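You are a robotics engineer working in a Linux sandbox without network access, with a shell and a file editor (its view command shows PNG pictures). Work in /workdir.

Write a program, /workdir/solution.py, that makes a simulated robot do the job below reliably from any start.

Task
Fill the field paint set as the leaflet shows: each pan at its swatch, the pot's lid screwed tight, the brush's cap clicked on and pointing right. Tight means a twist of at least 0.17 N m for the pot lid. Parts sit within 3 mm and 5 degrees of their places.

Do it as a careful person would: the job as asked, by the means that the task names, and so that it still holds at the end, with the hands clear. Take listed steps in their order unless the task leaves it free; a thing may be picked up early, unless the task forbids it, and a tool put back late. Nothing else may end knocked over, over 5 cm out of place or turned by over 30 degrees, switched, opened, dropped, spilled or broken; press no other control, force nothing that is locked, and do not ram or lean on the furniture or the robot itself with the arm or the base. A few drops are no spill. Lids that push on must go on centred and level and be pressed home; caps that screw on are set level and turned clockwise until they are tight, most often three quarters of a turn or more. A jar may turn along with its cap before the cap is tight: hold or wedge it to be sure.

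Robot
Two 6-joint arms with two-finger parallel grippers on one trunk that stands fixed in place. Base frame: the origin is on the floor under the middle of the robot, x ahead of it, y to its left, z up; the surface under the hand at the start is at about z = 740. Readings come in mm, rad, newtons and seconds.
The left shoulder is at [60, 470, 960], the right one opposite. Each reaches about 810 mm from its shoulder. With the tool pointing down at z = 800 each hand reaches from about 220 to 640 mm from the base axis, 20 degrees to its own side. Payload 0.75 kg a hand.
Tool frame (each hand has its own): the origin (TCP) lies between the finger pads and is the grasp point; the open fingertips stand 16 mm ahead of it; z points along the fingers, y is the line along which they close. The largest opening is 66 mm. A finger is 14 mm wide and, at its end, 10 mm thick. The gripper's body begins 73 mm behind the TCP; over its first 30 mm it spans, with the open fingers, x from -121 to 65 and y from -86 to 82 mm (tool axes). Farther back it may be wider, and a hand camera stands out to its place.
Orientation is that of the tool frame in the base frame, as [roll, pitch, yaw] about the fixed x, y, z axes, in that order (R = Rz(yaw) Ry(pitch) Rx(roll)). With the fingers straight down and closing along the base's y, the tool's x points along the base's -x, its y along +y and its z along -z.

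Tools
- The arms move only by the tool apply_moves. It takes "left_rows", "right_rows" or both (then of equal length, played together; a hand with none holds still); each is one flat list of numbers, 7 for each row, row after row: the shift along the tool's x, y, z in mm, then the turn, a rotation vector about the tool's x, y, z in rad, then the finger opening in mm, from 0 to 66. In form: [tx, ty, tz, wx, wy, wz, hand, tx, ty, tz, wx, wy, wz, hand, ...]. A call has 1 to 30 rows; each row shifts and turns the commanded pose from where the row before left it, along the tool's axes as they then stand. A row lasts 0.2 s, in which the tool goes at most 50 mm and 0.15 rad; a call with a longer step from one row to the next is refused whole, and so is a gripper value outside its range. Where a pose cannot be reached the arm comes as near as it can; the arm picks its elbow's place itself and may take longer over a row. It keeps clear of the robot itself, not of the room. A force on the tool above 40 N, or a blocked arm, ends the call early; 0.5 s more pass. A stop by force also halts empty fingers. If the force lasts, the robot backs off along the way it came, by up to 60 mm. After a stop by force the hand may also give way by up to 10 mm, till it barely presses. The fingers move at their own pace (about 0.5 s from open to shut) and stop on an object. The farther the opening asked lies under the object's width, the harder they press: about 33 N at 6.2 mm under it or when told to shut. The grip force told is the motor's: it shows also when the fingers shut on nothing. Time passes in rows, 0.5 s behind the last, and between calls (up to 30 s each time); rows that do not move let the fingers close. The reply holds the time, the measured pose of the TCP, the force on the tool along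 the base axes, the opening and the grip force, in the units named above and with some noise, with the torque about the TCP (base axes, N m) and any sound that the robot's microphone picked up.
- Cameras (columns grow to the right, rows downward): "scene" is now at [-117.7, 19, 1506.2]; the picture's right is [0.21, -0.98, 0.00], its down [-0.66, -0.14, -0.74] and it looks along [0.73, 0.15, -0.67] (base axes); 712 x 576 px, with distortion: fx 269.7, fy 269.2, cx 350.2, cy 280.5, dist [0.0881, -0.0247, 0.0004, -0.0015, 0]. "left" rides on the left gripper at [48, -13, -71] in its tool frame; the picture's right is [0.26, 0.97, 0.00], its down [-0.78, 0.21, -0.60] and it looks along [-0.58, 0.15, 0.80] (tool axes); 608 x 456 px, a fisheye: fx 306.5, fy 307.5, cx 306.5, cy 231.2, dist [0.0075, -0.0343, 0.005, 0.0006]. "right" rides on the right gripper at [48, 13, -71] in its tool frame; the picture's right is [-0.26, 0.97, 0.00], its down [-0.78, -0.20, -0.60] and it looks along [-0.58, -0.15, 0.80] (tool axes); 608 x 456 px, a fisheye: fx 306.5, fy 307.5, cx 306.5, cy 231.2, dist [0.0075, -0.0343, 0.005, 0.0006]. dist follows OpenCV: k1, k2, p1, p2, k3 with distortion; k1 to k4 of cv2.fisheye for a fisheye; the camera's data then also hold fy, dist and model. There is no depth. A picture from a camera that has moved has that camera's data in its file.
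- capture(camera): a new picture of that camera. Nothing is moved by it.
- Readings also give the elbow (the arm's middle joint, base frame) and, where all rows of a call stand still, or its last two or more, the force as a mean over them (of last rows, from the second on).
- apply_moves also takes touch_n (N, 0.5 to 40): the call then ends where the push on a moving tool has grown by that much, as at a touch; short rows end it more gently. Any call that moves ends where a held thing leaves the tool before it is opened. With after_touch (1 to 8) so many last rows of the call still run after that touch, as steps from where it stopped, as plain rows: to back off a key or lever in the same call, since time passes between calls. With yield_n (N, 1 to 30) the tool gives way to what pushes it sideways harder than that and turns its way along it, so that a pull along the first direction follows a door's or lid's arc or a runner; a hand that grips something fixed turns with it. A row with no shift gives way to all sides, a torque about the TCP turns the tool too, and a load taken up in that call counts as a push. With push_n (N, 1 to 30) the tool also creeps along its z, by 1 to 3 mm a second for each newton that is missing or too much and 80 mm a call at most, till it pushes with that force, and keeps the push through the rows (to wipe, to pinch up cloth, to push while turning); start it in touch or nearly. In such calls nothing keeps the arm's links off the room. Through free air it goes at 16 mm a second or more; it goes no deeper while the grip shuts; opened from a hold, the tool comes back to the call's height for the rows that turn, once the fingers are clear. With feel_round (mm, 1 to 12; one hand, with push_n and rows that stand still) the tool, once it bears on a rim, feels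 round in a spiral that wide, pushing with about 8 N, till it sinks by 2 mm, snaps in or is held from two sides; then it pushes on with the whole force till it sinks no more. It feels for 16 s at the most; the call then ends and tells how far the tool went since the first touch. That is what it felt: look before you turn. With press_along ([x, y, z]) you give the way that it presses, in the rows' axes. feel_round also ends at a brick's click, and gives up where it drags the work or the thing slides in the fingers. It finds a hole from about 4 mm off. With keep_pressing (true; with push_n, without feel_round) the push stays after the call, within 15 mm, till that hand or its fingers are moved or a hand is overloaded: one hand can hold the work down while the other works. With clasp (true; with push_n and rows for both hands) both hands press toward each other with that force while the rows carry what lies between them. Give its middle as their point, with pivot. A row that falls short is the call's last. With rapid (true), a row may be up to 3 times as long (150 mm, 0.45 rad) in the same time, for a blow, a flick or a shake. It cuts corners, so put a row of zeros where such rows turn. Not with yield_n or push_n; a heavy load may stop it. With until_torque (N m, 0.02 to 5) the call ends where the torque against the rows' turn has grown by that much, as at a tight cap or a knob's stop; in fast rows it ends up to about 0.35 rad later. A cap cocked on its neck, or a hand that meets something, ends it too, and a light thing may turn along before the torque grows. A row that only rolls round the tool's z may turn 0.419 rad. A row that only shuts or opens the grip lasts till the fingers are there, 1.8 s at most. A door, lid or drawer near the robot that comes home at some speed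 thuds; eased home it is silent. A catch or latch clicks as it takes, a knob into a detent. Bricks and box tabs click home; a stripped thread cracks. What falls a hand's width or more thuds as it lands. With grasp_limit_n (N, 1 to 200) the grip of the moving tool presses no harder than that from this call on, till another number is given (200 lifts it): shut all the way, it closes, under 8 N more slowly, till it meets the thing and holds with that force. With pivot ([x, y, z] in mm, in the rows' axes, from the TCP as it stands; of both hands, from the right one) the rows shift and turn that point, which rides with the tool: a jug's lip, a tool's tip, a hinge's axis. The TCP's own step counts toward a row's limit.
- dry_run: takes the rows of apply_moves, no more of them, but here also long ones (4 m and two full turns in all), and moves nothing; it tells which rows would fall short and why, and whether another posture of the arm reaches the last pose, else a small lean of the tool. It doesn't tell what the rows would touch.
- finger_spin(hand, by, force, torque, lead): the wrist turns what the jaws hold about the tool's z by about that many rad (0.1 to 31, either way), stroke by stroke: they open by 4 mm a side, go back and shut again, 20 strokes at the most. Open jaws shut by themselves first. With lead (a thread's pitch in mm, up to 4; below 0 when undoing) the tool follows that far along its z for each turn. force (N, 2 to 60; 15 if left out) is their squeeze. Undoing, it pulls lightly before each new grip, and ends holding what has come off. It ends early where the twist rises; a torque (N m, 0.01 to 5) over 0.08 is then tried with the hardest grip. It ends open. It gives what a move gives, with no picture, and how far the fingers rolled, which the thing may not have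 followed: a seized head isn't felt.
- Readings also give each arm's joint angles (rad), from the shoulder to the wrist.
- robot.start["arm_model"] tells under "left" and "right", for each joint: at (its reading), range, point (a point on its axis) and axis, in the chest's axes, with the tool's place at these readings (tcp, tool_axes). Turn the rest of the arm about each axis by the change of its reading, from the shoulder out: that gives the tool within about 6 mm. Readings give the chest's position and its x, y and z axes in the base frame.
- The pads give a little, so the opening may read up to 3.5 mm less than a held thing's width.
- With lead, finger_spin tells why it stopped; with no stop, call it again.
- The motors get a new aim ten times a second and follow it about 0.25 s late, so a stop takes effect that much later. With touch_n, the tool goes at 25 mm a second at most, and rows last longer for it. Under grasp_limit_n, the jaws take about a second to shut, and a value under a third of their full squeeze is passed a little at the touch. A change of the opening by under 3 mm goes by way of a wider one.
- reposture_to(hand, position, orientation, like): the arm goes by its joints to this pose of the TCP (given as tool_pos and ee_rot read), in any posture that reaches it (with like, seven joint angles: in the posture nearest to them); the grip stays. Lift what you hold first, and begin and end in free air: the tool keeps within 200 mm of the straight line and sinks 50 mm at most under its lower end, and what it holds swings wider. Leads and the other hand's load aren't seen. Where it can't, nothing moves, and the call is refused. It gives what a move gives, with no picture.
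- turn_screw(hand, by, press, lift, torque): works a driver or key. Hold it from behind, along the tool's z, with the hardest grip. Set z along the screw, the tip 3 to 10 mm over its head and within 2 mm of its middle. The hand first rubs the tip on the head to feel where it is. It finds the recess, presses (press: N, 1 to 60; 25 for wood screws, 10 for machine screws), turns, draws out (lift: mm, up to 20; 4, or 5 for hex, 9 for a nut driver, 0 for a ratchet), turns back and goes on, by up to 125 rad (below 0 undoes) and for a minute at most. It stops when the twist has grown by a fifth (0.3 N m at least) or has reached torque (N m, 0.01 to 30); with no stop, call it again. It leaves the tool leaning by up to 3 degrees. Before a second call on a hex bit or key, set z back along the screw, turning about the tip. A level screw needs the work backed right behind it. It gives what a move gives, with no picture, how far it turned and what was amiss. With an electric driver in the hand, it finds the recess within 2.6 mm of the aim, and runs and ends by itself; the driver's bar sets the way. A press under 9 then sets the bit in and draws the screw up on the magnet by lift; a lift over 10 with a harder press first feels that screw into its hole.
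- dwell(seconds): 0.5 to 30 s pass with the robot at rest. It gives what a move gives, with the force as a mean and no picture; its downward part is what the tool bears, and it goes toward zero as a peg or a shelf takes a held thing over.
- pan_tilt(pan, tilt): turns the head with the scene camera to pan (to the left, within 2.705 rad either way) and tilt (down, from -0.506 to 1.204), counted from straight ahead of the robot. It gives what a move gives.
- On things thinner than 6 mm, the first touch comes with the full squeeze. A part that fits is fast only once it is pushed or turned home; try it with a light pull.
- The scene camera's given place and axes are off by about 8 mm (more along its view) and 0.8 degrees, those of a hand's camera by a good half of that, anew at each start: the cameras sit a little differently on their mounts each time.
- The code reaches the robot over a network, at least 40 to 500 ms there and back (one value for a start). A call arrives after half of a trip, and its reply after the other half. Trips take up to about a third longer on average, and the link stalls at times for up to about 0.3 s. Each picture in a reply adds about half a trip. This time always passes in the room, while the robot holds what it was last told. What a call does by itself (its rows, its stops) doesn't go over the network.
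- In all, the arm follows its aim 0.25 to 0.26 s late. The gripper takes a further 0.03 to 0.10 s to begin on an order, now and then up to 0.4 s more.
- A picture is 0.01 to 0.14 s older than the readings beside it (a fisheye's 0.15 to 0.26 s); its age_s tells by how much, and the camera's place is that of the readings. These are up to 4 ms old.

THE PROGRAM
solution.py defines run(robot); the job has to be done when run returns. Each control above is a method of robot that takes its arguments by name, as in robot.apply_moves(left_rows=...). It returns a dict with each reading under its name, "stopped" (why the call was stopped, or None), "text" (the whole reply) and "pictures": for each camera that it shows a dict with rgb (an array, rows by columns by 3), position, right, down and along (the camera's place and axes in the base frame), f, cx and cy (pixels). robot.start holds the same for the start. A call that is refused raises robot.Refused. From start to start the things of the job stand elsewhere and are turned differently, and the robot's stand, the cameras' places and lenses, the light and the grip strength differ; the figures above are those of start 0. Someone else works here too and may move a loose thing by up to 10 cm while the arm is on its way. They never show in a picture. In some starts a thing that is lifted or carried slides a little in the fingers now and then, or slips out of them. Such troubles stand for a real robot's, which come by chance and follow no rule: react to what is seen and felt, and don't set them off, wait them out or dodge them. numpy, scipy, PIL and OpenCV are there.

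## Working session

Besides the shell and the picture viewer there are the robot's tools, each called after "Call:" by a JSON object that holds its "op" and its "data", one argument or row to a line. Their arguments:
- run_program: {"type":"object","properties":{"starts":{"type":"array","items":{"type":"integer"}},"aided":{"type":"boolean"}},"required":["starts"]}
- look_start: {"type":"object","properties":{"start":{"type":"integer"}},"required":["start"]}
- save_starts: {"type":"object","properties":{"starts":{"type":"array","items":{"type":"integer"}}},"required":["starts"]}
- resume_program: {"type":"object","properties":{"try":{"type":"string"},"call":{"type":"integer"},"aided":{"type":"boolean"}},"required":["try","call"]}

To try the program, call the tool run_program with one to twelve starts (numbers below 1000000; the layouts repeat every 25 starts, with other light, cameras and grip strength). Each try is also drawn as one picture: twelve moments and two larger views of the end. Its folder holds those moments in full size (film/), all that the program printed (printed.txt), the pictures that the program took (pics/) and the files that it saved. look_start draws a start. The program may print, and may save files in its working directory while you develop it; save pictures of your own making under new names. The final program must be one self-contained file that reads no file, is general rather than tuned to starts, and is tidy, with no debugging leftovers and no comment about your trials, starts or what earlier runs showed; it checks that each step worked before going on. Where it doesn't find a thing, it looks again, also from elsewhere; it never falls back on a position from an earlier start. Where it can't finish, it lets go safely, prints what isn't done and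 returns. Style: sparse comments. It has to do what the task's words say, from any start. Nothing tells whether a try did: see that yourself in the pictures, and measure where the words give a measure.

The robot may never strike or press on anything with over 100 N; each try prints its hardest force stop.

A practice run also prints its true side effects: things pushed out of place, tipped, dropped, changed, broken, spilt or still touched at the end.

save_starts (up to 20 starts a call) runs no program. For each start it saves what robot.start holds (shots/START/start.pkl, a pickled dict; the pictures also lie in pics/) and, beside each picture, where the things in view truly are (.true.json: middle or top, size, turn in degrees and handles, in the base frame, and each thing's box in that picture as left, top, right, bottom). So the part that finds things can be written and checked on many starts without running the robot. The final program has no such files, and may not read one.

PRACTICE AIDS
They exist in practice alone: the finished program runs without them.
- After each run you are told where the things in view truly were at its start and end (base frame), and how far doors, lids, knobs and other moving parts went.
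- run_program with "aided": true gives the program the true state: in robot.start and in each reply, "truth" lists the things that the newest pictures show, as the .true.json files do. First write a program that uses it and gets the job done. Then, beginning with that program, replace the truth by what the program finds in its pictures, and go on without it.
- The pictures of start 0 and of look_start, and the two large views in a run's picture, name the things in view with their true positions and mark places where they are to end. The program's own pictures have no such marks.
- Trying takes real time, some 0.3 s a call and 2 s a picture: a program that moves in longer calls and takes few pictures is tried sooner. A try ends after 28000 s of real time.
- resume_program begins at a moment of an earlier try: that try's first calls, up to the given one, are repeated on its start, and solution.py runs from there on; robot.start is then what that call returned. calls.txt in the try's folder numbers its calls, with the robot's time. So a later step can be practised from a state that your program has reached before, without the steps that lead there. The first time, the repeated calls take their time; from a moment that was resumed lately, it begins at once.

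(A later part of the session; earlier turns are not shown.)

Call:
{"op": "run_program", "data": {
  "starts": [301,303,304,306,307,309,310,313],
  "aided": true
}}

```text
start 301: the program ran to its end; ended at 1772 s after 776 calls; force stops 0; side effects: none; picture: runs/043_start301/film.png
truly, at the start (base frame, mm): paint set base middle [390.0, -10.0, 760.0], turned -90.0 degrees; yellow full pan middle [585.0, 16.0, 757.0], turned -81.0 degrees; orange full pan middle [520.0, -62.0, 757.0], turned -81.0 degrees; red full pan middle [587.0, 82.0, 757.0], turned -74.0 degrees; pink full pan middle [446.0, -156.0, 757.0], turned 17.0 degrees; purple full pan middle [520.0, -10.0, 757.0], turned -104.0 degrees; blue full pan middle [570.0, -158.0, 757.0], turned -40.0 degrees; teal full pan middle [520.0, 94.0, 757.0], turned -81.0 degrees; green full pan middle [585.0, -36.0, 757.0], turned -86.0 degrees; brown full pan middle [520.0, 42.0, 757.0], turned -86.0 degrees; mixing plate middle [547.0, 215.0, 758.0], turned 85.0 degrees; grey eraser middle [540.0, -267.0, 758.0], turned 165.0 degrees; water pot middle [319.0, -225.0, 771.0], turned 109.0 degrees; pocket brush middle [378.0, 149.0, 765.0], turned -90.0 degrees; pot lid middle [414.0, -255.0, 757.0], turned -45.0 degrees; brush cap middle [372.0, 214.0, 765.0], turned -90.0 degrees
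truly, at the end (base frame, mm): paint set base middle [387.0, -5.0, 760.0], turned -89.0 degrees; yellow full pan middle [419.0, 87.0, 770.0], turned -89.0 degrees; orange full pan middle [420.0, 64.0, 770.0], turned -89.0 degrees; red full pan middle [420.0, 41.0, 770.0], turned 91.0 degrees; pink full pan middle [420.0, 19.0, 770.0], turned 91.0 degrees; purple full pan middle [422.0, -4.0, 770.0], turned -89.0 degrees; blue full pan middle [437.0, -136.0, 762.0], turned 135.0 degrees; teal full pan middle [520.0, 94.0, 757.0], turned -81.0 degrees; green full pan middle [585.0, -36.0, 757.0], turned -86.0 degrees; brown full pan middle [520.0, 42.0, 757.0], turned -86.0 degrees; mixing plate middle [547.0, 215.0, 758.0], turned 85.0 degrees; grey eraser middle [540.0, -267.0, 758.0], turned 165.0 degrees; water pot middle [319.0, -225.0, 771.0], turned 109.0 degrees; pocket brush middle [378.0, 149.0, 765.0], turned -90.0 degrees; pot lid middle [414.0, -255.0, 757.0], turned -45.0 degrees; brush cap middle [372.0, 214.0, 765.0], turned -90.0 degrees
)
    ~~~~~~~~~~~~^^^^^^^
  File "solution.py", line 2213, in work_on
    self.regain(thing)
    ~~~~~~~~~~~^^^^^^^
  File "solution.py", line 2181, in regain
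    self.bring(found)
    ~~~~~~~~~~^^^^^^^
  File "solution.py", line 2156, in bring
    arm, grip, rest = self.hover_over(thing)
                      ~~~~~~~~~~~~~~~^^^^^^^
  File "solution.py", line 1800, in hover_over
    self.seek(thing)
    ~~~~~~~~~^^^^^^^
  File "solution.py", line 2469, in seek
    if n[0]>26: raise RuntimeError('too many seeks')
                ^^^^^^^^^^^^^^^^^^^^^^^^^^^^^^^^^^^^
RuntimeError: too many seeks

start 303: the program ran to its end; ended at 1074 s after 503 calls; force stops 0; side effects: none; picture: runs/043_start303/film.png
truly, at the start (base frame, mm): paint set base middle [384.0, -23.0, 760.0], turned -92.0 degrees; yellow full pan middle [579.0, 32.0, 757.0], turned -21.0 degrees; orange full pan middle [508.0, -126.0, 757.0], turned 1.0 degrees; red full pan middle [577.0, 94.0, 757.0], turned 132.0 degrees; pink full pan middle [550.0, -160.0, 757.0], turned -24.0 degrees; purple full pan middle [515.0, -51.0, 757.0], turned -167.0 degrees; blue full pan middle [576.0, -109.0, 757.0], turned -106.0 degrees; teal full pan middle [495.0, 115.0, 757.0], turned 179.0 degrees; green full pan middle [578.0, -57.0, 757.0], turned -88.0 degrees; brown full pan middle [531.0, 12.0, 757.0], turned 119.0 degrees; mixing plate middle [484.0, 262.0, 756.0], turned 34.0 degrees; grey eraser middle [538.0, -306.0, 758.0], turned -22.0 degrees; water pot middle [317.0, -202.0, 771.0], turned -8.0 degrees; pocket brush middle [379.0, 137.0, 765.0], turned -92.0 degrees; pot lid middle [385.0, -192.0, 757.0], turned -2.0 degrees; brush cap middle [375.0, 202.0, 765.0], turned -92.0 degrees
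truly, at the end (base frame, mm): paint set base middle [381.0, -13.0, 760.0], turned -92.0 degrees; yellow full pan middle [418.0, 77.0, 770.0], turned -92.0 degrees; orange full pan middle [417.0, 54.0, 770.0], turned 88.0 degrees; red full pan middle [416.0, 31.0, 770.0], turned 88.0 degrees; pink full pan middle [415.0, 8.0, 770.0], turned 88.0 degrees; purple full pan middle [415.0, -15.0, 770.0], turned -92.0 degrees; blue full pan middle [414.0, -38.0, 770.0], turned -92.0 degrees; teal full pan middle [413.0, -60.0, 770.0], turned 88.0 degrees; green full pan middle [412.0, -84.0, 770.0], turned 88.0 degrees; brown full pan middle [411.0, -106.0, 770.0], turned 88.0 degrees; mixing plate middle [355.0, 46.0, 771.0], turned 88.0 degrees; grey eraser middle [352.0, -30.0, 771.0], turned 87.0 degrees; water pot middle [350.0, -88.0, 784.0], turned -132.0 degrees; pocket brush middle [367.0, 106.0, 757.0], turned -92.0 degrees; pot lid middle [350.0, -88.0, 800.0], turned 58.0 degrees; brush cap middle [375.0, 202.0, 765.0], turned -92.0 degrees
lace
    self.work_on(thing)
    ~~~~~~~~~~~~^^^^^^^
  File "solution.py", line 2211, in work_on
    self.bring(scene.cap if capped else scene.brush)
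    ~~~~~~~~~~^^^^^^^^^^^^^^^^^^^^^^^^^^^^^^^^^^^^^^
  File "solution.py", line 2156, in bring
    arm, grip, rest = self.hover_over(thing)
                      ~~~~~~~~~~~~~~~^^^^^^^
  File "solution.py", line 1800, in hover_over
    self.seek(thing)
    ~~~~~~~~~^^^^^^^
  File "solution.py", line 2469, in seek
    if n[0]>26: raise RuntimeError('too many seeks')
                ^^^^^^^^^^^^^^^^^^^^^^^^^^^^^^^^^^^^
RuntimeError: too many seeks

start 304: the program ran to its end; ended at 1503 s after 703 calls; force stops 0; side effects: none; picture: runs/043_start304/film.png
truly, at the start (base frame, mm): paint set base middle [349.0, -88.0, 760.0], turned 94.0 degrees; yellow full pan middle [573.0, -10.0, 757.0], turned -79.0 degrees; orange full pan middle [511.0, -90.0, 757.0], turned -79.0 degrees; red full pan middle [556.0, 91.0, 757.0], turned 83.0 degrees; pink full pan middle [517.0, -214.0, 757.0], turned -70.0 degrees; purple full pan middle [509.0, -38.0, 757.0], turned -102.0 degrees; blue full pan middle [533.0, -144.0, 757.0], turned -72.0 degrees; teal full pan middle [459.0, 98.0, 757.0], turned 79.0 degrees; green full pan middle [575.0, -62.0, 757.0], turned -84.0 degrees; brown full pan middle [508.0, 14.0, 757.0], turned -84.0 degrees; mixing plate middle [418.0, 258.0, 755.0], turned 145.0 degrees; grey eraser middle [575.0, 44.0, 758.0], turned -163.0 degrees; water pot middle [350.0, -279.0, 771.0], turned -38.0 degrees; pocket brush middle [362.0, 117.0, 765.0], turned -88.0 degrees; pot lid middle [451.0, -240.0, 757.0], turned -88.0 degrees; brush cap middle [354.0, 182.0, 765.0], turned -88.0 degrees
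truly, at the end (base frame, mm): paint set base middle [351.0, -101.0, 760.0], turned 96.0 degrees; yellow full pan middle [326.0, -196.0, 770.0], turned -84.0 degrees; orange full pan middle [324.0, -173.0, 770.0], turned 96.0 degrees; red full pan middle [322.0, -151.0, 770.0], turned 96.0 degrees; pink full pan middle [320.0, -128.0, 770.0], turned -84.0 degrees; purple full pan middle [317.0, -105.0, 770.0], turned 96.0 degrees; blue full pan middle [315.0, -82.0, 770.0], turned -84.0 degrees; teal full pan middle [313.0, -59.0, 770.0], turned 96.0 degrees; green full pan middle [311.0, -36.0, 770.0], turned -85.0 degrees; brown full pan middle [309.0, -13.0, 770.0], turned -84.0 degrees; mixing plate middle [384.0, -156.0, 771.0], turned 95.0 degrees; grey eraser middle [377.0, -81.0, 771.0], turned 97.0 degrees; water pot middle [372.0, -22.0, 784.0], turned -160.0 degrees; pocket brush middle [418.0, -57.0, 770.0], turned 5.0 degrees; pot lid middle [372.0, -22.0, 800.0], turned -37.0 degrees; brush cap middle [414.0, -18.0, 770.0], turned -175.0 degrees
The paint set is filled.

start 306: the program ran to its end; ended at 1088 s after 462 calls; force stops 0; side effects: none; picture: runs/043_start306/film.png
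truly, at the start (base frame, mm): paint set base middle [376.0, -7.0, 760.0], turned -89.0 degrees; yellow full pan middle [570.0, 22.0, 757.0], turned -80.0 degrees; orange full pan middle [529.0, -134.0, 757.0], turned 148.0 degrees; red full pan middle [560.0, 77.0, 757.0], turned -46.0 degrees; pink full pan middle [519.0, -188.0, 757.0], turned -19.0 degrees; purple full pan middle [506.0, -5.0, 757.0], turned -103.0 degrees; blue full pan middle [572.0, -82.0, 757.0], turned -103.0 degrees; teal full pan middle [504.0, 131.0, 757.0], turned -51.0 degrees; green full pan middle [598.0, -35.0, 757.0], turned 56.0 degrees; brown full pan middle [505.0, 47.0, 757.0], turned -85.0 degrees; mixing plate middle [383.0, 315.0, 753.0], turned -58.0 degrees; grey eraser middle [320.0, -279.0, 758.0], turned 78.0 degrees; water pot middle [344.0, -208.0, 771.0], turned -89.0 degrees; pocket brush middle [361.0, 152.0, 765.0], turned -89.0 degrees; pot lid middle [429.0, -234.0, 757.0], turned 0.0 degrees; brush cap middle [354.0, 217.0, 765.0], turned -89.0 degrees
truly, at the end (base frame, mm): paint set base middle [378.0, 7.0, 760.0], turned -86.0 degrees; yellow full pan middle [405.0, 101.0, 770.0], turned -86.0 degrees; orange full pan middle [406.0, 78.0, 770.0], turned -86.0 degrees; red full pan middle [408.0, 55.0, 770.0], turned -86.0 degrees; pink full pan middle [410.0, 32.0, 770.0], turned 94.0 degrees; purple full pan middle [412.0, 9.0, 770.0], turned -86.0 degrees; blue full pan middle [414.0, -14.0, 770.0], turned -86.0 degrees; teal full pan middle [415.0, -36.0, 770.0], turned -86.0 degrees; green full pan middle [417.0, -59.0, 770.0], turned 94.0 degrees; brown full pan middle [418.0, -82.0, 770.0], turned -86.0 degrees; mixing plate middle [357.0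, 171.0, 778.0], turned -75.0 degrees; grey eraser middle [351.0, -12.0, 771.0], turned 94.0 degrees; water pot middle [344.0, -208.0, 771.0], turned -89.0 degrees; pocket brush middle [362.0, 152.0, 765.0], turned -90.0 degrees; pot lid middle [429.0, -234.0, 757.0], turned 0.0 degrees; brush cap middle [354.0, 217.0, 765.0], turned -89.0 degrees
g)
    ~~~~~~~~~~^^^^^^^
  File "solution.py", line 2225, in place
    self.work_on(thing)
    ~~~~~~~~~~~~^^^^^^^
  File "solution.py", line 2217, in work_on
    self.bring(thing)
    ~~~~~~~~~~^^^^^^^
  File "solution.py", line 2156, in bring
    arm, grip, rest = self.hover_over(thing)
                      ~~~~~~~~~~~~~~~^^^^^^^
  File "solution.py", line 1800, in hover_over
    self.seek(thing)
    ~~~~~~~~~^^^^^^^
  File "solution.py", line 2469, in seek
    if n[0]>26: raise RuntimeError('too many seeks')
                ^^^^^^^^^^^^^^^^^^^^^^^^^^^^^^^^^^^^
RuntimeError: too many seeks

start 307: the program ran to its end; ended at 1329 s after 557 calls; force stops 0; side effects: none; picture: runs/043_start307/film.png
truly, at the start (base frame, mm): paint set base middle [371.0, -6.0, 760.0], turned -89.0 degrees; yellow full pan middle [565.0, 23.0, 757.0], turned -80.0 degrees; orange full pan middle [487.0, -87.0, 757.0], turned 173.0 degrees; red full pan middle [576.0, 82.0, 757.0], turned 168.0 degrees; pink full pan middle [516.0, -153.0, 757.0], turned 24.0 degrees; purple full pan middle [501.0, -4.0, 757.0], turned -103.0 degrees; blue full pan middle [582.0, -110.0, 757.0], turned 57.0 degrees; teal full pan middle [489.0, 94.0, 757.0], turned 148.0 degrees; green full pan middle [566.0, -29.0, 757.0], turned -85.0 degrees; brown full pan middle [500.0, 48.0, 757.0], turned -85.0 degrees; mixing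 plate middle [538.0, 240.0, 758.0], turned 12.0 degrees; grey eraser middle [557.0, -256.0, 758.0], turned 171.0 degrees; water pot middle [310.0, -183.0, 771.0], turned 129.0 degrees; pocket brush middle [356.0, 153.0, 765.0], turned -89.0 degrees; pot lid middle [437.0, -253.0, 757.0], turned -133.0 degrees; brush cap middle [349.0, 217.0, 765.0], turned -89.0 degrees
truly, at the end (base frame, mm): paint set base middle [368.0, -2.0, 760.0], turned -88.0 degrees; yellow full pan middle [399.0, 91.0, 770.0], turned -88.0 degrees; orange full pan middle [400.0, 68.0, 770.0], turned -88.0 degrees; red full pan middle [400.0, 45.0, 770.0], turned -88.0 degrees; pink full pan middle [401.0, 22.0, 770.0], turned 92.0 degrees; purple full pan middle [402.0, -1.0, 770.0], turned -88.0 degrees; blue full pan middle [403.0, -24.0, 770.0], turned 92.0 degrees; teal full pan middle [404.0, -46.0, 770.0], turned 92.0 degrees; green full pan middle [404.0, -70.0, 770.0], turned 92.0 degrees; brown full pan middle [405.0, -92.0, 770.0], turned -88.0 degrees; mixing plate middle [338.0, 55.0, 771.0], turned -88.0 degrees; grey eraser middle [340.0, -20.0, 771.0], turned 92.0 degrees; water pot middle [342.0, -79.0, 784.0], turned 45.0 degrees; pocket brush middle [298.0, -42.0, 770.0], turned -178.0 degrees; pot lid middle [342.0, -79.0, 800.0], turned 11.0 degrees; brush cap middle [300.0, -81.0, 770.0], turned -178.0 degrees
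The paint set is filled.

start 309: the program ran to its end; ended at 1001 s after 405 calls; force stops 0; side effects: none; picture: runs/043_start309/film.png
truly, at the start (base frame, mm): paint set base middle [340.0, -71.0, 760.0], turned -89.0 degrees; yellow full pan middle [535.0, -42.0, 757.0], turned -80.0 degrees; orange full pan middle [471.0, -108.0, 757.0], turned 92.0 degrees; red full pan middle [534.0, 10.0, 757.0], turned -103.0 degrees; pink full pan middle [472.0, -173.0, 757.0], turned -85.0 degrees; purple full pan middle [470.0, -69.0, 757.0], turned -103.0 degrees; blue full pan middle [512.0, -216.0, 757.0], turned -172.0 degrees; teal full pan middle [468.0, 35.0, 757.0], turned -80.0 degrees; green full pan middle [536.0, -94.0, 757.0], turned -85.0 degrees; brown full pan middle [469.0, -17.0, 757.0], turned -85.0 degrees; mixing plate middle [559.0, 171.0, 758.0], turned -38.0 degrees; grey eraser middle [479.0, -311.0, 758.0], turned 14.0 degrees; water pot middle [345.0, -275.0, 771.0], turned 45.0 degrees; pocket brush middle [325.0, 88.0, 765.0], turned -89.0 degrees; pot lid middle [409.0, -270.0, 757.0], turned -89.0 degrees; brush cap middle [318.0, 153.0, 765.0], turned -89.0 degrees
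truly, at the end (base frame, mm): paint set base middle [338.0, -64.0, 760.0], turned -87.0 degrees; yellow full pan middle [368.0, 30.0, 770.0], turned -87.0 degrees; orange full pan middle [369.0, 7.0, 770.0], turned 93.0 degrees; red full pan middle [370.0, -16.0, 770.0], turned 93.0 degrees; pink full pan middle [371.0, -39.0, 770.0], turned -87.0 degrees; purple full pan middle [372.0, -62.0, 770.0], turned -88.0 degrees; blue full pan middle [373.0, -85.0, 770.0], turned -87.0 degrees; teal full pan middle [375.0, -108.0, 770.0], turned -86.0 degrees; green full pan middle [376.0, -131.0, 770.0], turned -86.0 degrees; brown full pan middle [377.0, -154.0, 770.0], turned -87.0 degrees; mixing plate middle [391.0, 57.0, 777.0], turned -74.0 degrees; grey eraser middle [311.0, -82.0, 771.0], turned 92.0 degrees; water pot middle [345.0, -275.0, 771.0], turned 45.0 degrees; pocket brush middle [328.0, 88.0, 765.0], turned -82.0 degrees; pot lid middle [409.0, -270.0, 757.0], turned -89.0 degrees; brush cap middle [318.0, 152.0, 765.0], turned -89.0 degrees
g)
    ~~~~~~~~~~^^^^^^^
  File "solution.py", line 2225, in place
    self.work_on(thing)
    ~~~~~~~~~~~~^^^^^^^
  File "solution.py", line 2217, in work_on
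    self.bring(thing)
    ~~~~~~~~~~^^^^^^^
  File "solution.py", line 2156, in bring
    arm, grip, rest = self.hover_over(thing)
                      ~~~~~~~~~~~~~~~^^^^^^^
  File "solution.py", line 1800, in hover_over
    self.seek(thing)
    ~~~~~~~~~^^^^^^^
  File "solution.py", line 2469, in seek
    if n[0]>26: raise RuntimeError('too many seeks')
                ^^^^^^^^^^^^^^^^^^^^^^^^^^^^^^^^^^^^
RuntimeError: too many seeks

start 310: the program ran to its end; ended at 1814 s after 724 calls; force stops 0; side effects: none; picture: runs/043_start310/film.png
truly, at the start (base frame, mm): paint set base middle [388.0, -30.0, 760.0], turned -88.0 degrees; yellow full pan middle [582.0, 2.0, 757.0], turned -79.0 degrees; orange full pan middle [504.0, -80.0, 757.0], turned 158.0 degrees; red full pan middle [566.0, 77.0, 757.0], turned 177.0 degrees; pink full pan middle [521.0, -130.0, 757.0], turned -84.0 degrees; purple full pan middle [533.0, -31.0, 757.0], turned -78.0 degrees; blue full pan middle [572.0, -161.0, 757.0], turned 169.0 degrees; teal full pan middle [515.0, 78.0, 757.0], turned -79.0 degrees; green full pan middle [603.0, -49.0, 757.0], turned -31.0 degrees; brown full pan middle [517.0, 26.0, 757.0], turned -84.0 degrees; mixing plate middle [401.0, 261.0, 756.0], turned 36.0 degrees; grey eraser middle [533.0, -220.0, 758.0], turned -22.0 degrees; water pot middle [375.0, -265.0, 771.0], turned 104.0 degrees; pocket brush middle [372.0, 129.0, 765.0], turned -88.0 degrees; pot lid middle [448.0, -186.0, 757.0], turned -164.0 degrees; brush cap middle [364.0, 194.0, 765.0], turned -88.0 degrees
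truly, at the end (base frame, mm): paint set base middle [385.0, -17.0, 760.0], turned -86.0 degrees; yellow full pan middle [412.0, 77.0, 770.0], turned -86.0 degrees; orange full pan middle [414.0, 54.0, 770.0], turned -86.0 degrees; red full pan middle [415.0, 31.0, 770.0], turned 94.0 degrees; pink full pan middle [417.0, 8.0, 770.0], turned -86.0 degrees; purple full pan middle [418.0, -14.0, 770.0], turned -86.0 degrees; blue full pan middle [420.0, -38.0, 770.0], turned 94.0 degrees; teal full pan middle [421.0, -60.0, 770.0], turned -86.0 degrees; green full pan middle [423.0, -83.0, 770.0], turned -86.0 degrees; brown full pan middle [424.0, -106.0, 770.0], turned -86.0 degrees; mixing plate middle [353.0, 40.0, 771.0], turned -86.0 degrees; grey eraser middle [358.0, -35.0, 771.0], turned 93.0 degrees; water pot middle [361.0, -94.0, 784.0], turned 1.0 degrees; pocket brush middle [317.0, -59.0, 770.0], turned -176.0 degrees; pot lid middle [361.0, -94.0, 800.0], turned -80.0 degrees; brush cap middle [319.0, -98.0, 770.0], turned -176.0 degrees
The paint set is filled.

start 313: the program ran to its end; ended at 1478 s after 670 calls; force stops 0; side effects: none; picture: runs/043_start313/film.png
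truly, at the start (base frame, mm): paint set base middle [340.0, -60.0, 760.0], turned -90.0 degrees; yellow full pan middle [519.0, -36.0, 757.0], turned -75.0 degrees; orange full pan middle [470.0, -112.0, 757.0], turned -81.0 degrees; red full pan middle [545.0, 16.0, 757.0], turned -24.0 degrees; pink full pan middle [470.0, -164.0, 757.0], turned -86.0 degrees; purple full pan middle [470.0, -60.0, 757.0], turned -104.0 degrees; blue full pan middle [499.0, -213.0, 757.0], turned 56.0 degrees; teal full pan middle [470.0, 44.0, 757.0], turned -81.0 degrees; green full pan middle [535.0, -86.0, 757.0], turned -86.0 degrees; brown full pan middle [470.0, -8.0, 757.0], turned -86.0 degrees; mixing plate middle [411.0, 168.0, 758.0], turned -45.0 degrees; grey eraser middle [521.0, -361.0, 747.0], turned 172.0 degrees; water pot middle [347.0, -272.0, 771.0], turned 81.0 degrees; pocket brush middle [328.0, 99.0, 765.0], turned -90.0 degrees; pot lid middle [455.0, -286.0, 757.0], turned -106.0 degrees; brush cap middle [322.0, 164.0, 765.0], turned -90.0 degrees
truly, at the end (base frame, mm): paint set base middle [343.0, -32.0, 760.0], turned -92.0 degrees; yellow full pan middle [380.0, 59.0, 770.0], turned -92.0 degrees; orange full pan middle [380.0, 36.0, 770.0], turned -92.0 degrees; red full pan middle [379.0, 13.0, 770.0], turned 88.0 degrees; pink full pan middle [378.0, -10.0, 770.0], turned -92.0 degrees; purple full pan middle [377.0, -33.0, 770.0], turned -92.0 degrees; blue full pan middle [377.0, -56.0, 770.0], turned 88.0 degrees; teal full pan middle [376.0, -79.0, 770.0], turned -92.0 degrees; green full pan middle [375.0, -102.0, 770.0], turned -92.0 degrees; brown full pan middle [374.0, -125.0, 770.0], turned -92.0 degrees; mixing plate middle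 [318.0, 27.0, 771.0], turned -92.0 degrees; grey eraser middle [315.0, -48.0, 771.0], turned -92.0 degrees; water pot middle [312.0, -106.0, 784.0], turned -107.0 degrees; pocket brush middle [270.0, -67.0, 770.0], turned 178.0 degrees; pot lid middle [312.0, -106.0, 800.0], turned -105.0 degrees; brush cap middle [269.0, -106.0, 770.0], turned -2.0 degrees
The paint set is filled.
```

```bash
cd /workdir/dev; cp final_038.py ../solution.py; for n in 301 303 306 309; do f=../runs/043_start$n/log.txt; echo $f; grep -E "DROP|TROUBLE|found|STOPPED" $f | sed -E 's/np.float64|array//g; s/ +/ /g' | cut -c1-150 | head -24; done; grep -E "DROP|TROUBLE" ../runs/043_start313/log.txt | cut -c1-200
```

```text
../runs/043_start301/log.txt
185 370s DROP blue pan [([437.0, -136.0, 762.0], 135.0, 131)]
185 370s TROUBLE dropped
201 398s found [((13.0), ([ 428.63, -130.65, 757.56]), 0.782051282051282)]
276 537s TROUBLE the fallen pan was not found
297 573s found [((19.0), ([ 432.84, -134.47, 755.3 ]), 0.8985507246376812)]
307 593s TROUBLE the front of the fallen pan was not made out
313 602s found [((13.0), ([ 430.25, -133.81, 755.09]), 0.9814814814814815)]
424 826s TROUBLE the fallen pan was not seen at rest
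434 841s found [((13.0), ([ 434.16, -127.39, 750.24]), 0.7407407407407407), ((30.0), ([ 431.43, -137.62, 763.54]), 0.8703703703703703)]
493 926s TROUBLE no hand can look closely at [688. 207. 766.]
516 962s found [((19.0), ([ 431.2 , -128.51, 753.67]), 0.9259259259259259)]
583 1050s TROUBLE the fallen pan was not found
586 1055s found [((19.0), ([ 432.75, -135.35, 759.89]), 0.75)]
598 1072s TROUBLE the front of the fallen pan was not made out
606 1083s found [((13.0), ([ 433.6 , -133.27, 746.11]), 0.94)]
673 1179s TROUBLE the fallen pan was not found
684 1197s found [((13.0), ([ 429.89, -130.76, 758.45]), 0.7948717948717948)]
763 1318s TROUBLE the fallen pan was not found
774 1335s found [((13.0), ([ 429.47, -130.42, 758.36]), 0.7307692307692307)]
 self.bring(found)
../runs/043_start303/log.txt
 89 232s DROP red pan [([419.0, 185.0, 757.0], 133.0, 0)]
 89 232s TROUBLE dropped
256 474s TROUBLE the left hand cannot reach [529. -95. 814.]
312 552s DROP mixing plate row 3 hand [454.47 218.95 803.01] slant 8.44 [([474.0, 257.0, 757.0], 26.0, 15)]
312 552s TROUBLE the left arm was stopped: dropped
396 710s STOPPED apply_moves stopped in row 21 (right hand): the torque grew by the amount asked; the commanded pose is now the measured one
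443 794s DROP brush row 7 hand [338.35 78.64 828.52] slant 0.16 [([367.0, 106.0, 757.0], -92.0, 90), ([375.0, 202.0, 765.0], -92.0, 90)]
443 794s TROUBLE the left arm was stopped: dropped
445 798s TROUBLE no way was found to bring the brush to its place
447 802s TROUBLE no way was found to bring the brush to its place
449 806s TROUBLE no way was found to bring the brush to its place
451 809s TROUBLE no way was found to bring the brush to its place
453 813s TROUBLE no way was found to bring the brush to its place
455 817s TROUBLE no way was found to bring the brush to its place
457 821s TROUBLE no way was found to bring the brush to its place
459 826s TROUBLE no way was found to bring the brush to its place
461 829s TROUBLE no way was found to bring the brush to its place
463 833s TROUBLE no way was found to bring the brush to its place
465 836s TROUBLE no way was found to bring the brush to its place
473 853s TROUBLE no way was found to bring the brush to its place
475 857s TROUBLE no way was found to bring the brush to its place
477 860s TROUBLE no way was found to bring the brush to its place
479 867s TROUBLE no way was found to bring the brush to its place
481 871s TROUBLE no way was found to bring the brush to its place
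../runs/043_start306/log.txt
111 273s TROUBLE the left hand cannot reach [ 430. -183. 804.]
237 466s TROUBLE the left hand cannot reach [ 502. -111. 811.]
343 624s DROP mixing plate row 10 hand [343.1 90.27 800.59] slant 6.29 [([357.0, 171.0, 778.0], -75.0, 0)]
343 624s TROUBLE the left arm was stopped: dropped
369 674s TROUBLE the mixing plate was not seen at rest
395 719s TROUBLE the mixing plate was not seen at rest
422 778s TROUBLE the mixing plate was not seen at rest
448 831s TROUBLE the mixing plate was not seen at rest
../runs/043_start309/log.txt
 92 243s DROP red pan [([380.0, -202.0, 757.0], 76.0, 180)]
 92 243s TROUBLE dropped
 96 249s found [((13.0), ([ 385.92, -202.94, 756.33]), 0.9523809523809523)]
113 288s found [((19.0), ([ 458.68, -229.96, 759.96]), 0.9333333333333333), ((30.0), ([ 456.78, -233.09, 762.07]), 0.9074074074074074)]
183 392s DROP purple pan [([467.0, -230.0, 757.0], -102.0, 0)]
183 392s TROUBLE dropped
301 575s DROP mixing plate row 12 hand [333.86 7.43 801.77] slant 13.91 [([391.0, 57.0, 777.0], -74.0, 23)]
301 575s TROUBLE the left arm was stopped: dropped
327 628s TROUBLE the mixing plate was not seen at rest
361 703s TROUBLE the mixing plate was not seen at rest
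387 756s TROUBLE the mixing plate was not seen at rest
 77  224s   DROP orange pan [([446.0, 95.0, 757.0], -78.0, 0)]
 77  224s   TROUBLE dropped
113  278s   DROP red pan [([501.0, -119.0, 757.0], -24.0, 0)]
113  278s   TROUBLE dropped
282  527s   TROUBLE the fingers did not get down beside the eraser
296  543s   DROP eraser row 5 hand [ 472.99 -293.67  801.15] slant 8.06 [([516.0, -357.0, 753.0], 166.0, 20)]
296  543s   TROUBLE the right arm was stopped: dropped
450  830s   DROP brush row 21 hand [268.54 -64.   796.21] slant 11.11 [([273.0, -88.0, 770.0], -178.0, 90), ([322.0, 164.0, 765.0], -90.0, 90)]
450  830s   TROUBLE the left arm was stopped: dropped
482  884s   DROP cap row 4 hand [337.28 154.94 793.52] slant 0.10 [([326.0, 158.0, 769.0], -109.0, 82)]
482  884s   TROUBLE the left arm was stopped: dropped
513  928s   TROUBLE the fingers did not get down beside the cap
540  983s   TROUBLE the cap was not seen in line with the brush
563 1053s   TROUBLE the cap was not seen at rest
636 1239s   TROUBLE the cap did not snap on
```

```bash
cd /workdir/dev; ls; wc -l src/*; ls ../runs | tail -30
```

```text
__pycache__
basefit.pkl
basefit.py
build.py
c1.out
c1.py
c3.py
c4.py
c5.py
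c6.py
c7.py
c8.py
c9.py
calib0.py
cam.py
cases.pkl
colours.pkl
core.py
core_038.py
core_a.py
core_b.py
d1.py
d10.py
d11.py
d12.py
d2.py
d3.py
d4.py
d5.py
d6.py
d7.py
d8.py
d9.py
draw.py
drops.py
dryrows.pkl
e1.py
e2.py
e3.py
e4.py
e5.py
ed1.py
ed2.py
ed3.py
ed4.py
ed5.py
ed6.py
ends30.png
er_025_start1.pkl
er_025_start2.pkl
f1.py
f2.py
f220.py
final_030.py
final_038.py
fing0.py
fing1.py
fric.pkl
fric.py
fric2.py
h1.py
h2.py
h3.py
h4.py
h5.py
h6.py
h7.py
hooks.py
img
kin.py
l5.py
l6.py
lag.pkl
lint.py
m220.png
m220b.png
m220c.png
m30.py
m38.py
mosaic.py
mot.py
o1.txt
o2.txt
p1.py
p2.py
p3.py
p4.py
p40.py
p41.py
p42.py
p43.py
p44.py
p45.py
p46.py
p47.py
p48.py
p5.py
plot.py
rect0.py
s1.py
s2.py
s3.pkl
s3.py
s4.py
s5.py
sheet.py
src
src_026
src_030
src_038
src_before_wrap
sub.py
t1.py
t10.py
t11.py
t12.py
t13.py
t14.py
t15.py
t16.py
t17.py
t18.py
t2.py
t20.py
t21.py
t22.py
t3.py
t30.py
t31.py
t4.py
t5.py
t6.py
t7.py
t8.py
t9.py
tr.py
truth.py
u1.py
u10.py
u11.py
u12.py
u2.py
u3.py
u5.py
u6.py
u7.py
u8.py
u9.py
v1.png
v1.py
v10.py
v11.py
v12.py
v13.py
v14.py
v15.py
v16.py
v17.py
v18.py
v2.py
v3.py
v4.py
v5.py
v6.py
v7.py
v8.py
v9.py
vv.py
w1.py
w10.py
w11.py
w12.py
w13.pkl
w13.py
w14.py
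w2.py
w2.txt
w3.py
w4.py
w5.py
w6.py
w7.py
w8.py
w9.py
wrap.py
wrap2.py
x1.py
x10.py
x11.py
x12.py
x13.py
x14.py
x15.py
x16.py
x17.py
x18.py
x2.py
x20.py
x21.py
x22.py
x23.py
x3.py
x4.py
x5.py
x6.py
x7.py
x8.py
x9.py
    95 src/a_geometry.py
   207 src/b_view.py
   291 src/c_arm.py
   170 src/d_base.py
   618 src/e_things.py
   190 src/f_scene.py
   732 src/g_job.py
  2303 total
039_start314
039_start315
039_start316
039_start317
039_start318
039_start321
039_start322
040_start318
041_start300
041_start302
041_start305
041_start308
041_start310
041_start313
041_start317
041_start318
042_start300
042_start302
042_start305
042_start308
042_start317
042_start318
043_start301
043_start303
043_start304
043_start306
043_start307
043_start309
043_start310
043_start313
```

```bash
cd /workdir/dev; cat src/a_geometry.py src/b*.py | head -700
```

```text
"""Fills the field paint set: pans, eraser, mixing plate, pot and lid, brush and cap.

Lengths are in mm and poses are 4x4 matrices in the robot's base frame. A hand's pose is that
of its fingertips, and a thing's pose is that of its middle.
"""
from copy import copy
from functools import cached_property
from itertools import chain, product

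import cv2
import numpy as np
from scipy.optimize import least_squares
from scipy.spatial.transform import Rotation

inv, norm = np.linalg.inv, np.linalg.norm
DEG = np.pi / 180
UP = np.array([0.0, 0.0, 1.0])
TABLE_Z, MAT_Z, BASE_Z = 740.0, 751.0, 769.0
FIELD = (190.0, 700.0), (-480.0, 520.0)


def say(*a): pass  #dev
def note(*a, **k): pass  #dev
class Trouble(Exception):
    """A step did not go as meant."""


# ---------------------------------------------------------------- geometry

def turn(vector):
    return Rotation.from_rotvec(vector).as_matrix()


def rotvec(matrix):
    return Rotation.from_matrix(matrix[..., :3, :3]).as_rotvec()


def frame(position=(0, 0, 0), rotation=np.eye(3)):
    pose = np.eye(4)
    pose[:3, :3], pose[:3, 3] = rotation, position
    return pose


def flat(x, y, z, yaw=0.0):
    return frame((x, y, z), turn(UP * yaw))


def shifted(pose, shift):
    return frame(pose[:3, 3] + shift, pose[:3, :3])


def raised(pose, height):
    return shifted(pose, UP * height)


def carry(pose, points):
    return np.asarray(points, float) @ pose[:3, :3].T + pose[:3, 3]


def yaw_of(pose):
    return np.arctan2(pose[1, 0] - pose[0, 1], pose[0, 0] + pose[1, 1])


def tilt_of(pose):
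    return np.arccos(np.clip(pose[2, 2], -1, 1))


def slant(hands):
    """How far fingers point from straight down."""
    return np.arccos(np.clip(-hands[..., 2, 2], -1, 1))


def wrap(angle, period=2 * np.pi):
    return (angle + period / 2) % period - period / 2


def unit(vector):
    return vector / (norm(vector, axis=-1, keepdims=True) + 1e-12)


def apart(a, b):
    return norm(a[:2, 3] - b[:2, 3])


def alike(a, b, distance, angle):
    return norm(a[:3, 3] - b[:3, 3]) < distance and norm(rotvec(inv(a) @ b)) < angle


def pointing(heading, lean=0.0, roll=0.0):
    """Fingers down with the camera looking toward heading; a lean swings the tips that way."""
    return Rotation.from_euler('xyz', [roll, -lean, heading]).as_matrix() @ np.diag([-1.0, 1, -1])


def corners(size):
    return np.array(list(product((-0.5, 0.5), repeat=3))) * size


# ---------------------------------------------------------------- pictures and edge fitting

ANY, BRIGHTER, DARKER = np.zeros(3), np.full(3, 1 / 3), np.full(3, -1 / 3)


class View:
    """A hand camera's fisheye picture with the camera's pose."""

    def __init__(self, picture, pose, gains=1.0):
        self.image = picture['rgb'].astype(np.float32)
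        self.colours = np.minimum(self.image * np.float32(gains), 255)
        self.focal = np.array([picture['f'], picture['fy']])
        self.centre = np.array([picture['cx'], picture['cy']])
        self.dist = np.r_[picture['dist'][::-1], 1]
        self.pose = pose
        lit = np.zeros(self.image.shape[:2], np.uint8)
        cv2.fillConvexPoly(lit, cv2.convexHull(cv2.findNonZero((self.image.max(2) > 25).astype(np.uint8))), 1)
        self.free = self.lit = cv2.erode(lit, np.ones((9, 9)), borderValue=0)

    @property
    def eye(self):
        return self.pose[:3, 3]

    @cached_property
    def brightness(self):
        return np.percentile(self.colours.max(2)[self.free > 0], 80) / 255

    @cached_property
    def paints(self):
        return paint_masks(self.colours)

    def project(self, points):
        local = (np.asarray(points, float) - self.eye) @ self.pose[:3, :3]
        radius = np.hypot(local[..., 0], local[..., 1]) + 1e-9
        angle = np.minimum(np.arctan2(radius, local[..., 2]), 1.5)
        scale = angle * np.polyval(self.dist, angle ** 2) / radius
        return local[..., :2] * scale[..., None] * self.focal + self.centre

    def rays(self, pixels):
        plane = (np.asarray(pixels, float) - self.centre) / self.focal
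        angle = radius = norm(plane, axis=-1, keepdims=True)
        for _ in range(8):
            angle = radius / np.polyval(self.dist, angle ** 2)
        return np.concatenate([unit(plane) * np.sin(angle), np.cos(angle)], -1) @ self.pose[:3, :3].T

    def on_level(self, pixels, z):
        rays = self.rays(pixels)
        return self.eye + rays * (z - self.eye[2]) / np.minimum(rays[..., 2:], -0.02)

    def covers(self, points):
        """Whether points lie in the working field and are seen from near and from above."""
        points = np.atleast_2d(points)
        back = self.eye - points
        within = np.all([(points[..., i] > low) & (points[..., i] < high) for i, (low, high) in enumerate(FIELD)], 0)
        return (within & (norm(back, axis=-1) < 310) & (unit(back)[..., 2] > 0.5)
                & (sample(self.lit, self.project(points), cv2.INTER_NEAREST) > 0))

    def shows(self, points):
        """Whether a thing at each of these points would be in clear view."""
        around = points[:, None] + ring(0, 0, 0, 32, count=8)[:, :3]
        return (self.covers(points) & (norm(points - self.eye, axis=1) < 280)
                & (sample(self.free, self.project(around), cv2.INTER_NEAREST) > 0).all(1))

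    def without(self, solids, margin=2):
        """The mask of free pixels less the outlines of these convex solids."""
        free = self.free.copy()
        for points in solids:
            between = (points[:, None] + points[None]).reshape(-1, 3) / 2
            hull = cv2.convexHull(self.project(between).round().astype(np.int32))
            cv2.fillConvexPoly(free, hull, 0)
            cv2.polylines(free, [hull], True, 0, 2 * margin + 1)
        return free

    def blind_to(self, things, margin=2):
        view = copy(self)
        view.free = self.without([carry(thing.pose, thing.solid) for thing in things], margin)
        return view


def sample(image, pixels, mode=cv2.INTER_LINEAR):
    grid = np.asarray(pixels, np.float32)
    values = cv2.remap(image, grid.reshape(len(grid), -1, 2), None, mode)
    return values.reshape(grid.shape[:-1] + image.shape[2:])


def line(a, b, change=ANY, step=3.0, trim=1.5):
    """Edge points: place, direction, and the change of colour from the edge's left to its right."""
    a, b = np.array(a, float), np.array(b, float)
    length, way = norm(b - a), unit(b - a)
    along = np.linspace(trim, length - trim, max(2, round(length / step)))
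    return np.c_[a + along[:, None] * way, np.tile(np.r_[way, change], (len(along), 1))]


def rectangle(x, y, z, width, length, change=ANY, step=3.0, trim=1.5):
    ends = [(x + a * width / 2, y + b * length / 2, z) for a, b in ((-1, -1), (1, -1), (1, 1), (-1, 1))]
    return np.vstack([line(ends[i - 1], ends[i], change, step, trim) for i in range(4)])


def ring(x, y, z, radius, change=ANY, count=48):
    angle = np.arange(count) * 2 * np.pi / count
    cos, sin, zero = np.cos(angle), np.sin(angle), np.zeros(count)
    return np.c_[x + radius * cos, y + radius * sin, z + zero, -sin, cos, zero, np.tile(change, (count, 1))]


def outline(points, eye, rounding=0.0, change=ANY, step=2.0):
    """Edge points round a convex solid as seen from eye, with the solid on their left."""
    rays = points - eye
    ahead = unit(rays.mean(0))
    across = unit(np.cross(ahead, (0.6, 0.8, 0.01)))
    plane = rays @ np.c_[across, np.cross(across, ahead)] / (rays @ ahead)[:, None]
    ends = points[cv2.convexHull(plane.astype(np.float32), returnPoints=False)[:, 0]]
    sides = np.roll(ends, -1, 0) - ends
    starts = np.r_[0, np.cumsum(norm(sides, axis=1))]
    along = np.arange(step / 2, starts[-1], step)
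    side = np.searchsorted(starts, along) - 1
    way = unit(sides[side])
    place = ends[side] + way * (along - starts[side])[:, None]
    return np.c_[place + rounding * unit(np.cross(way, eye - place)), way, np.tile(change, (len(way), 1))]


def drum(*levels, axis=2):
    """Points of a round solid with these (height, radius) pairs."""
    return np.roll(np.vstack([ring(0, 0, z, radius, count=36)[:, :3] for z, radius in levels]), axis - 2, 1)


def edge_pixels(view, edges, pose):
    pixels = view.project(carry(pose, edges[:, :3]))
    along = unit(view.project(carry(pose, edges[:, :3] + edges[:, 3:6])) - pixels)
    return pixels, along, along[:, ::-1] * [-1, 1]


def response(steps, change):
    signed = (steps * change).sum(-1)
    return np.where(change.any(-1), signed, norm(steps, axis=-1) / np.sqrt(3))


def find_edges(view, edges, pose, reach):
    """Where the picture shows each edge point, looking up to reach pixels across it."""
    pixels, along, across = edge_pixels(view, edges, pose)
    offsets = np.arange(-reach - 1.25, reach + 1.3, 0.5)
    grid = pixels[:, None] + across[:, None] * offsets[:, None]
    profile = sum(sample(view.image, grid + along[:, None] * side) for side in (-1.5, 0, 1.5)) / 3
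    steps = response(profile[:, 3:] - profile[:, :-3], edges[:, None, 6:])
    offsets = offsets[1:-4] + 0.75
    before, here, after = steps[:, :-2], steps[:, 1:-1], steps[:, 2:]
    peaks = here * ((here >= before) & (here > after))
    best = (np.minimum(peaks, 30 + peaks / 4) * np.exp(-(offsets / (reach + 1)) ** 2)).argmax(1)
    pick = np.arange(len(edges)), best
    bend = np.minimum(before[pick] - 2 * here[pick] + after[pick], -1e-6)
    offset = offsets[best] + 0.25 * np.clip((before[pick] - after[pick]) / bend, -1, 1)
    return pixels + across * offset[:, None], across, peaks[pick]


def pose_jacobian(view, points, pose):
    """Pixels moved for a shift along, and a turn about, each of the pose's own axes."""
    pixels = view.project(carry(pose, points))
    moves = [np.tile(axis, (len(points), 1)) for axis in np.eye(3)] + [np.cross(axis, points) for axis in np.eye(3)]
    return np.stack([(view.project(carry(pose, points + move * 1e-3)) - pixels) * 1e3 for move in moves], -1)


class Fit:
    """The pose at which a model's edges lie best on a picture, held to a prior by spread."""

    def __init__(self, view, model, prior, spread, reaches, free=None, start=None, faint=4.0):
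        free = view.free if free is None else free
        stiffness = np.diag(0.7 / np.square(spread))
        self.pose = prior if start is None else start
        self.seen = self.share = self.support = self.quality = 0.0
        for reach in reaches:
            edges = model(carry(inv(self.pose), view.eye))
            seen = sample(free, view.project(carry(self.pose, edges[:, :3])), cv2.INTER_NEAREST) > 0
            edges = edges[seen]
            if len(edges) < 6:
                return
            found, across, strength = find_edges(view, edges, self.pose, reach)
            trust = np.clip(strength / faint - 0.7, 0, 1)
            slope = np.einsum('ni,nij->nj', across, pose_jacobian(view, edges[:, :3], self.pose))
            for scale in (reach / 2, reach / 3, reach / 5, reach / 6):
                miss = ((found - view.project(carry(self.pose, edges[:, :3]))) * across).sum(1)
                weight = trust / (1 + (miss / (scale + 0.2)) ** 2)
                back = inv(self.pose) @ prior
                normal = slope.T @ (slope * weight[:, None]) + stiffness
                step = np.linalg.solve(normal, slope.T @ (weight * miss) + stiffness @ np.r_[back[:3, 3], rotvec(back)])
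                self.pose = self.pose @ frame(step[:3], turn(step[3:]))
        good = (np.abs(miss) < 0.9) & (strength > faint)
        self.seen, self.share, self.support = seen.mean(), good.mean(), good.sum()
        self.quality = np.mean(trust / (1 + (miss / 0.7) ** 2))
        self.edges, self.good, self.miss, self.found = edges, good, miss, found  #dev


def sweep(view, edges, pose, moves, free=None, blur=1.5, cap=12.0):
    """Scores small moves of a pose (rows of shift and turn) by the picture's slopes on the edges."""
    free = view.free if free is None else free
    smooth = cv2.GaussianBlur(view.image, (0, 0), blur)
    slopes = [cv2.Sobel(smooth, -1, *order, scale=blur / 4) * free[..., None] for order in ((1, 0), (0, 1))]
    pixels, _, across = edge_pixels(view, edges, pose)
    grid = pixels[:, None] + np.einsum('nij,mj->nmi', pose_jacobian(view, edges[:, :3], pose), moves)
    steps = sum(sample(slopes[i], grid) * across[:, i, None, None] for i in (0, 1))
    return np.clip(response(steps, edges[:, None, 6:]), 0, cap).mean(0)


def grid_of(**spans):
    """All moves made of the given values of x, y, z and yaw."""
    axes = [spans.get(name, [0]) for name in ('x', 'y', 'z', 'roll', 'pitch', 'yaw')]
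    return np.stack(np.meshgrid(*axes), -1).reshape(-1, 6).astype(float)
```

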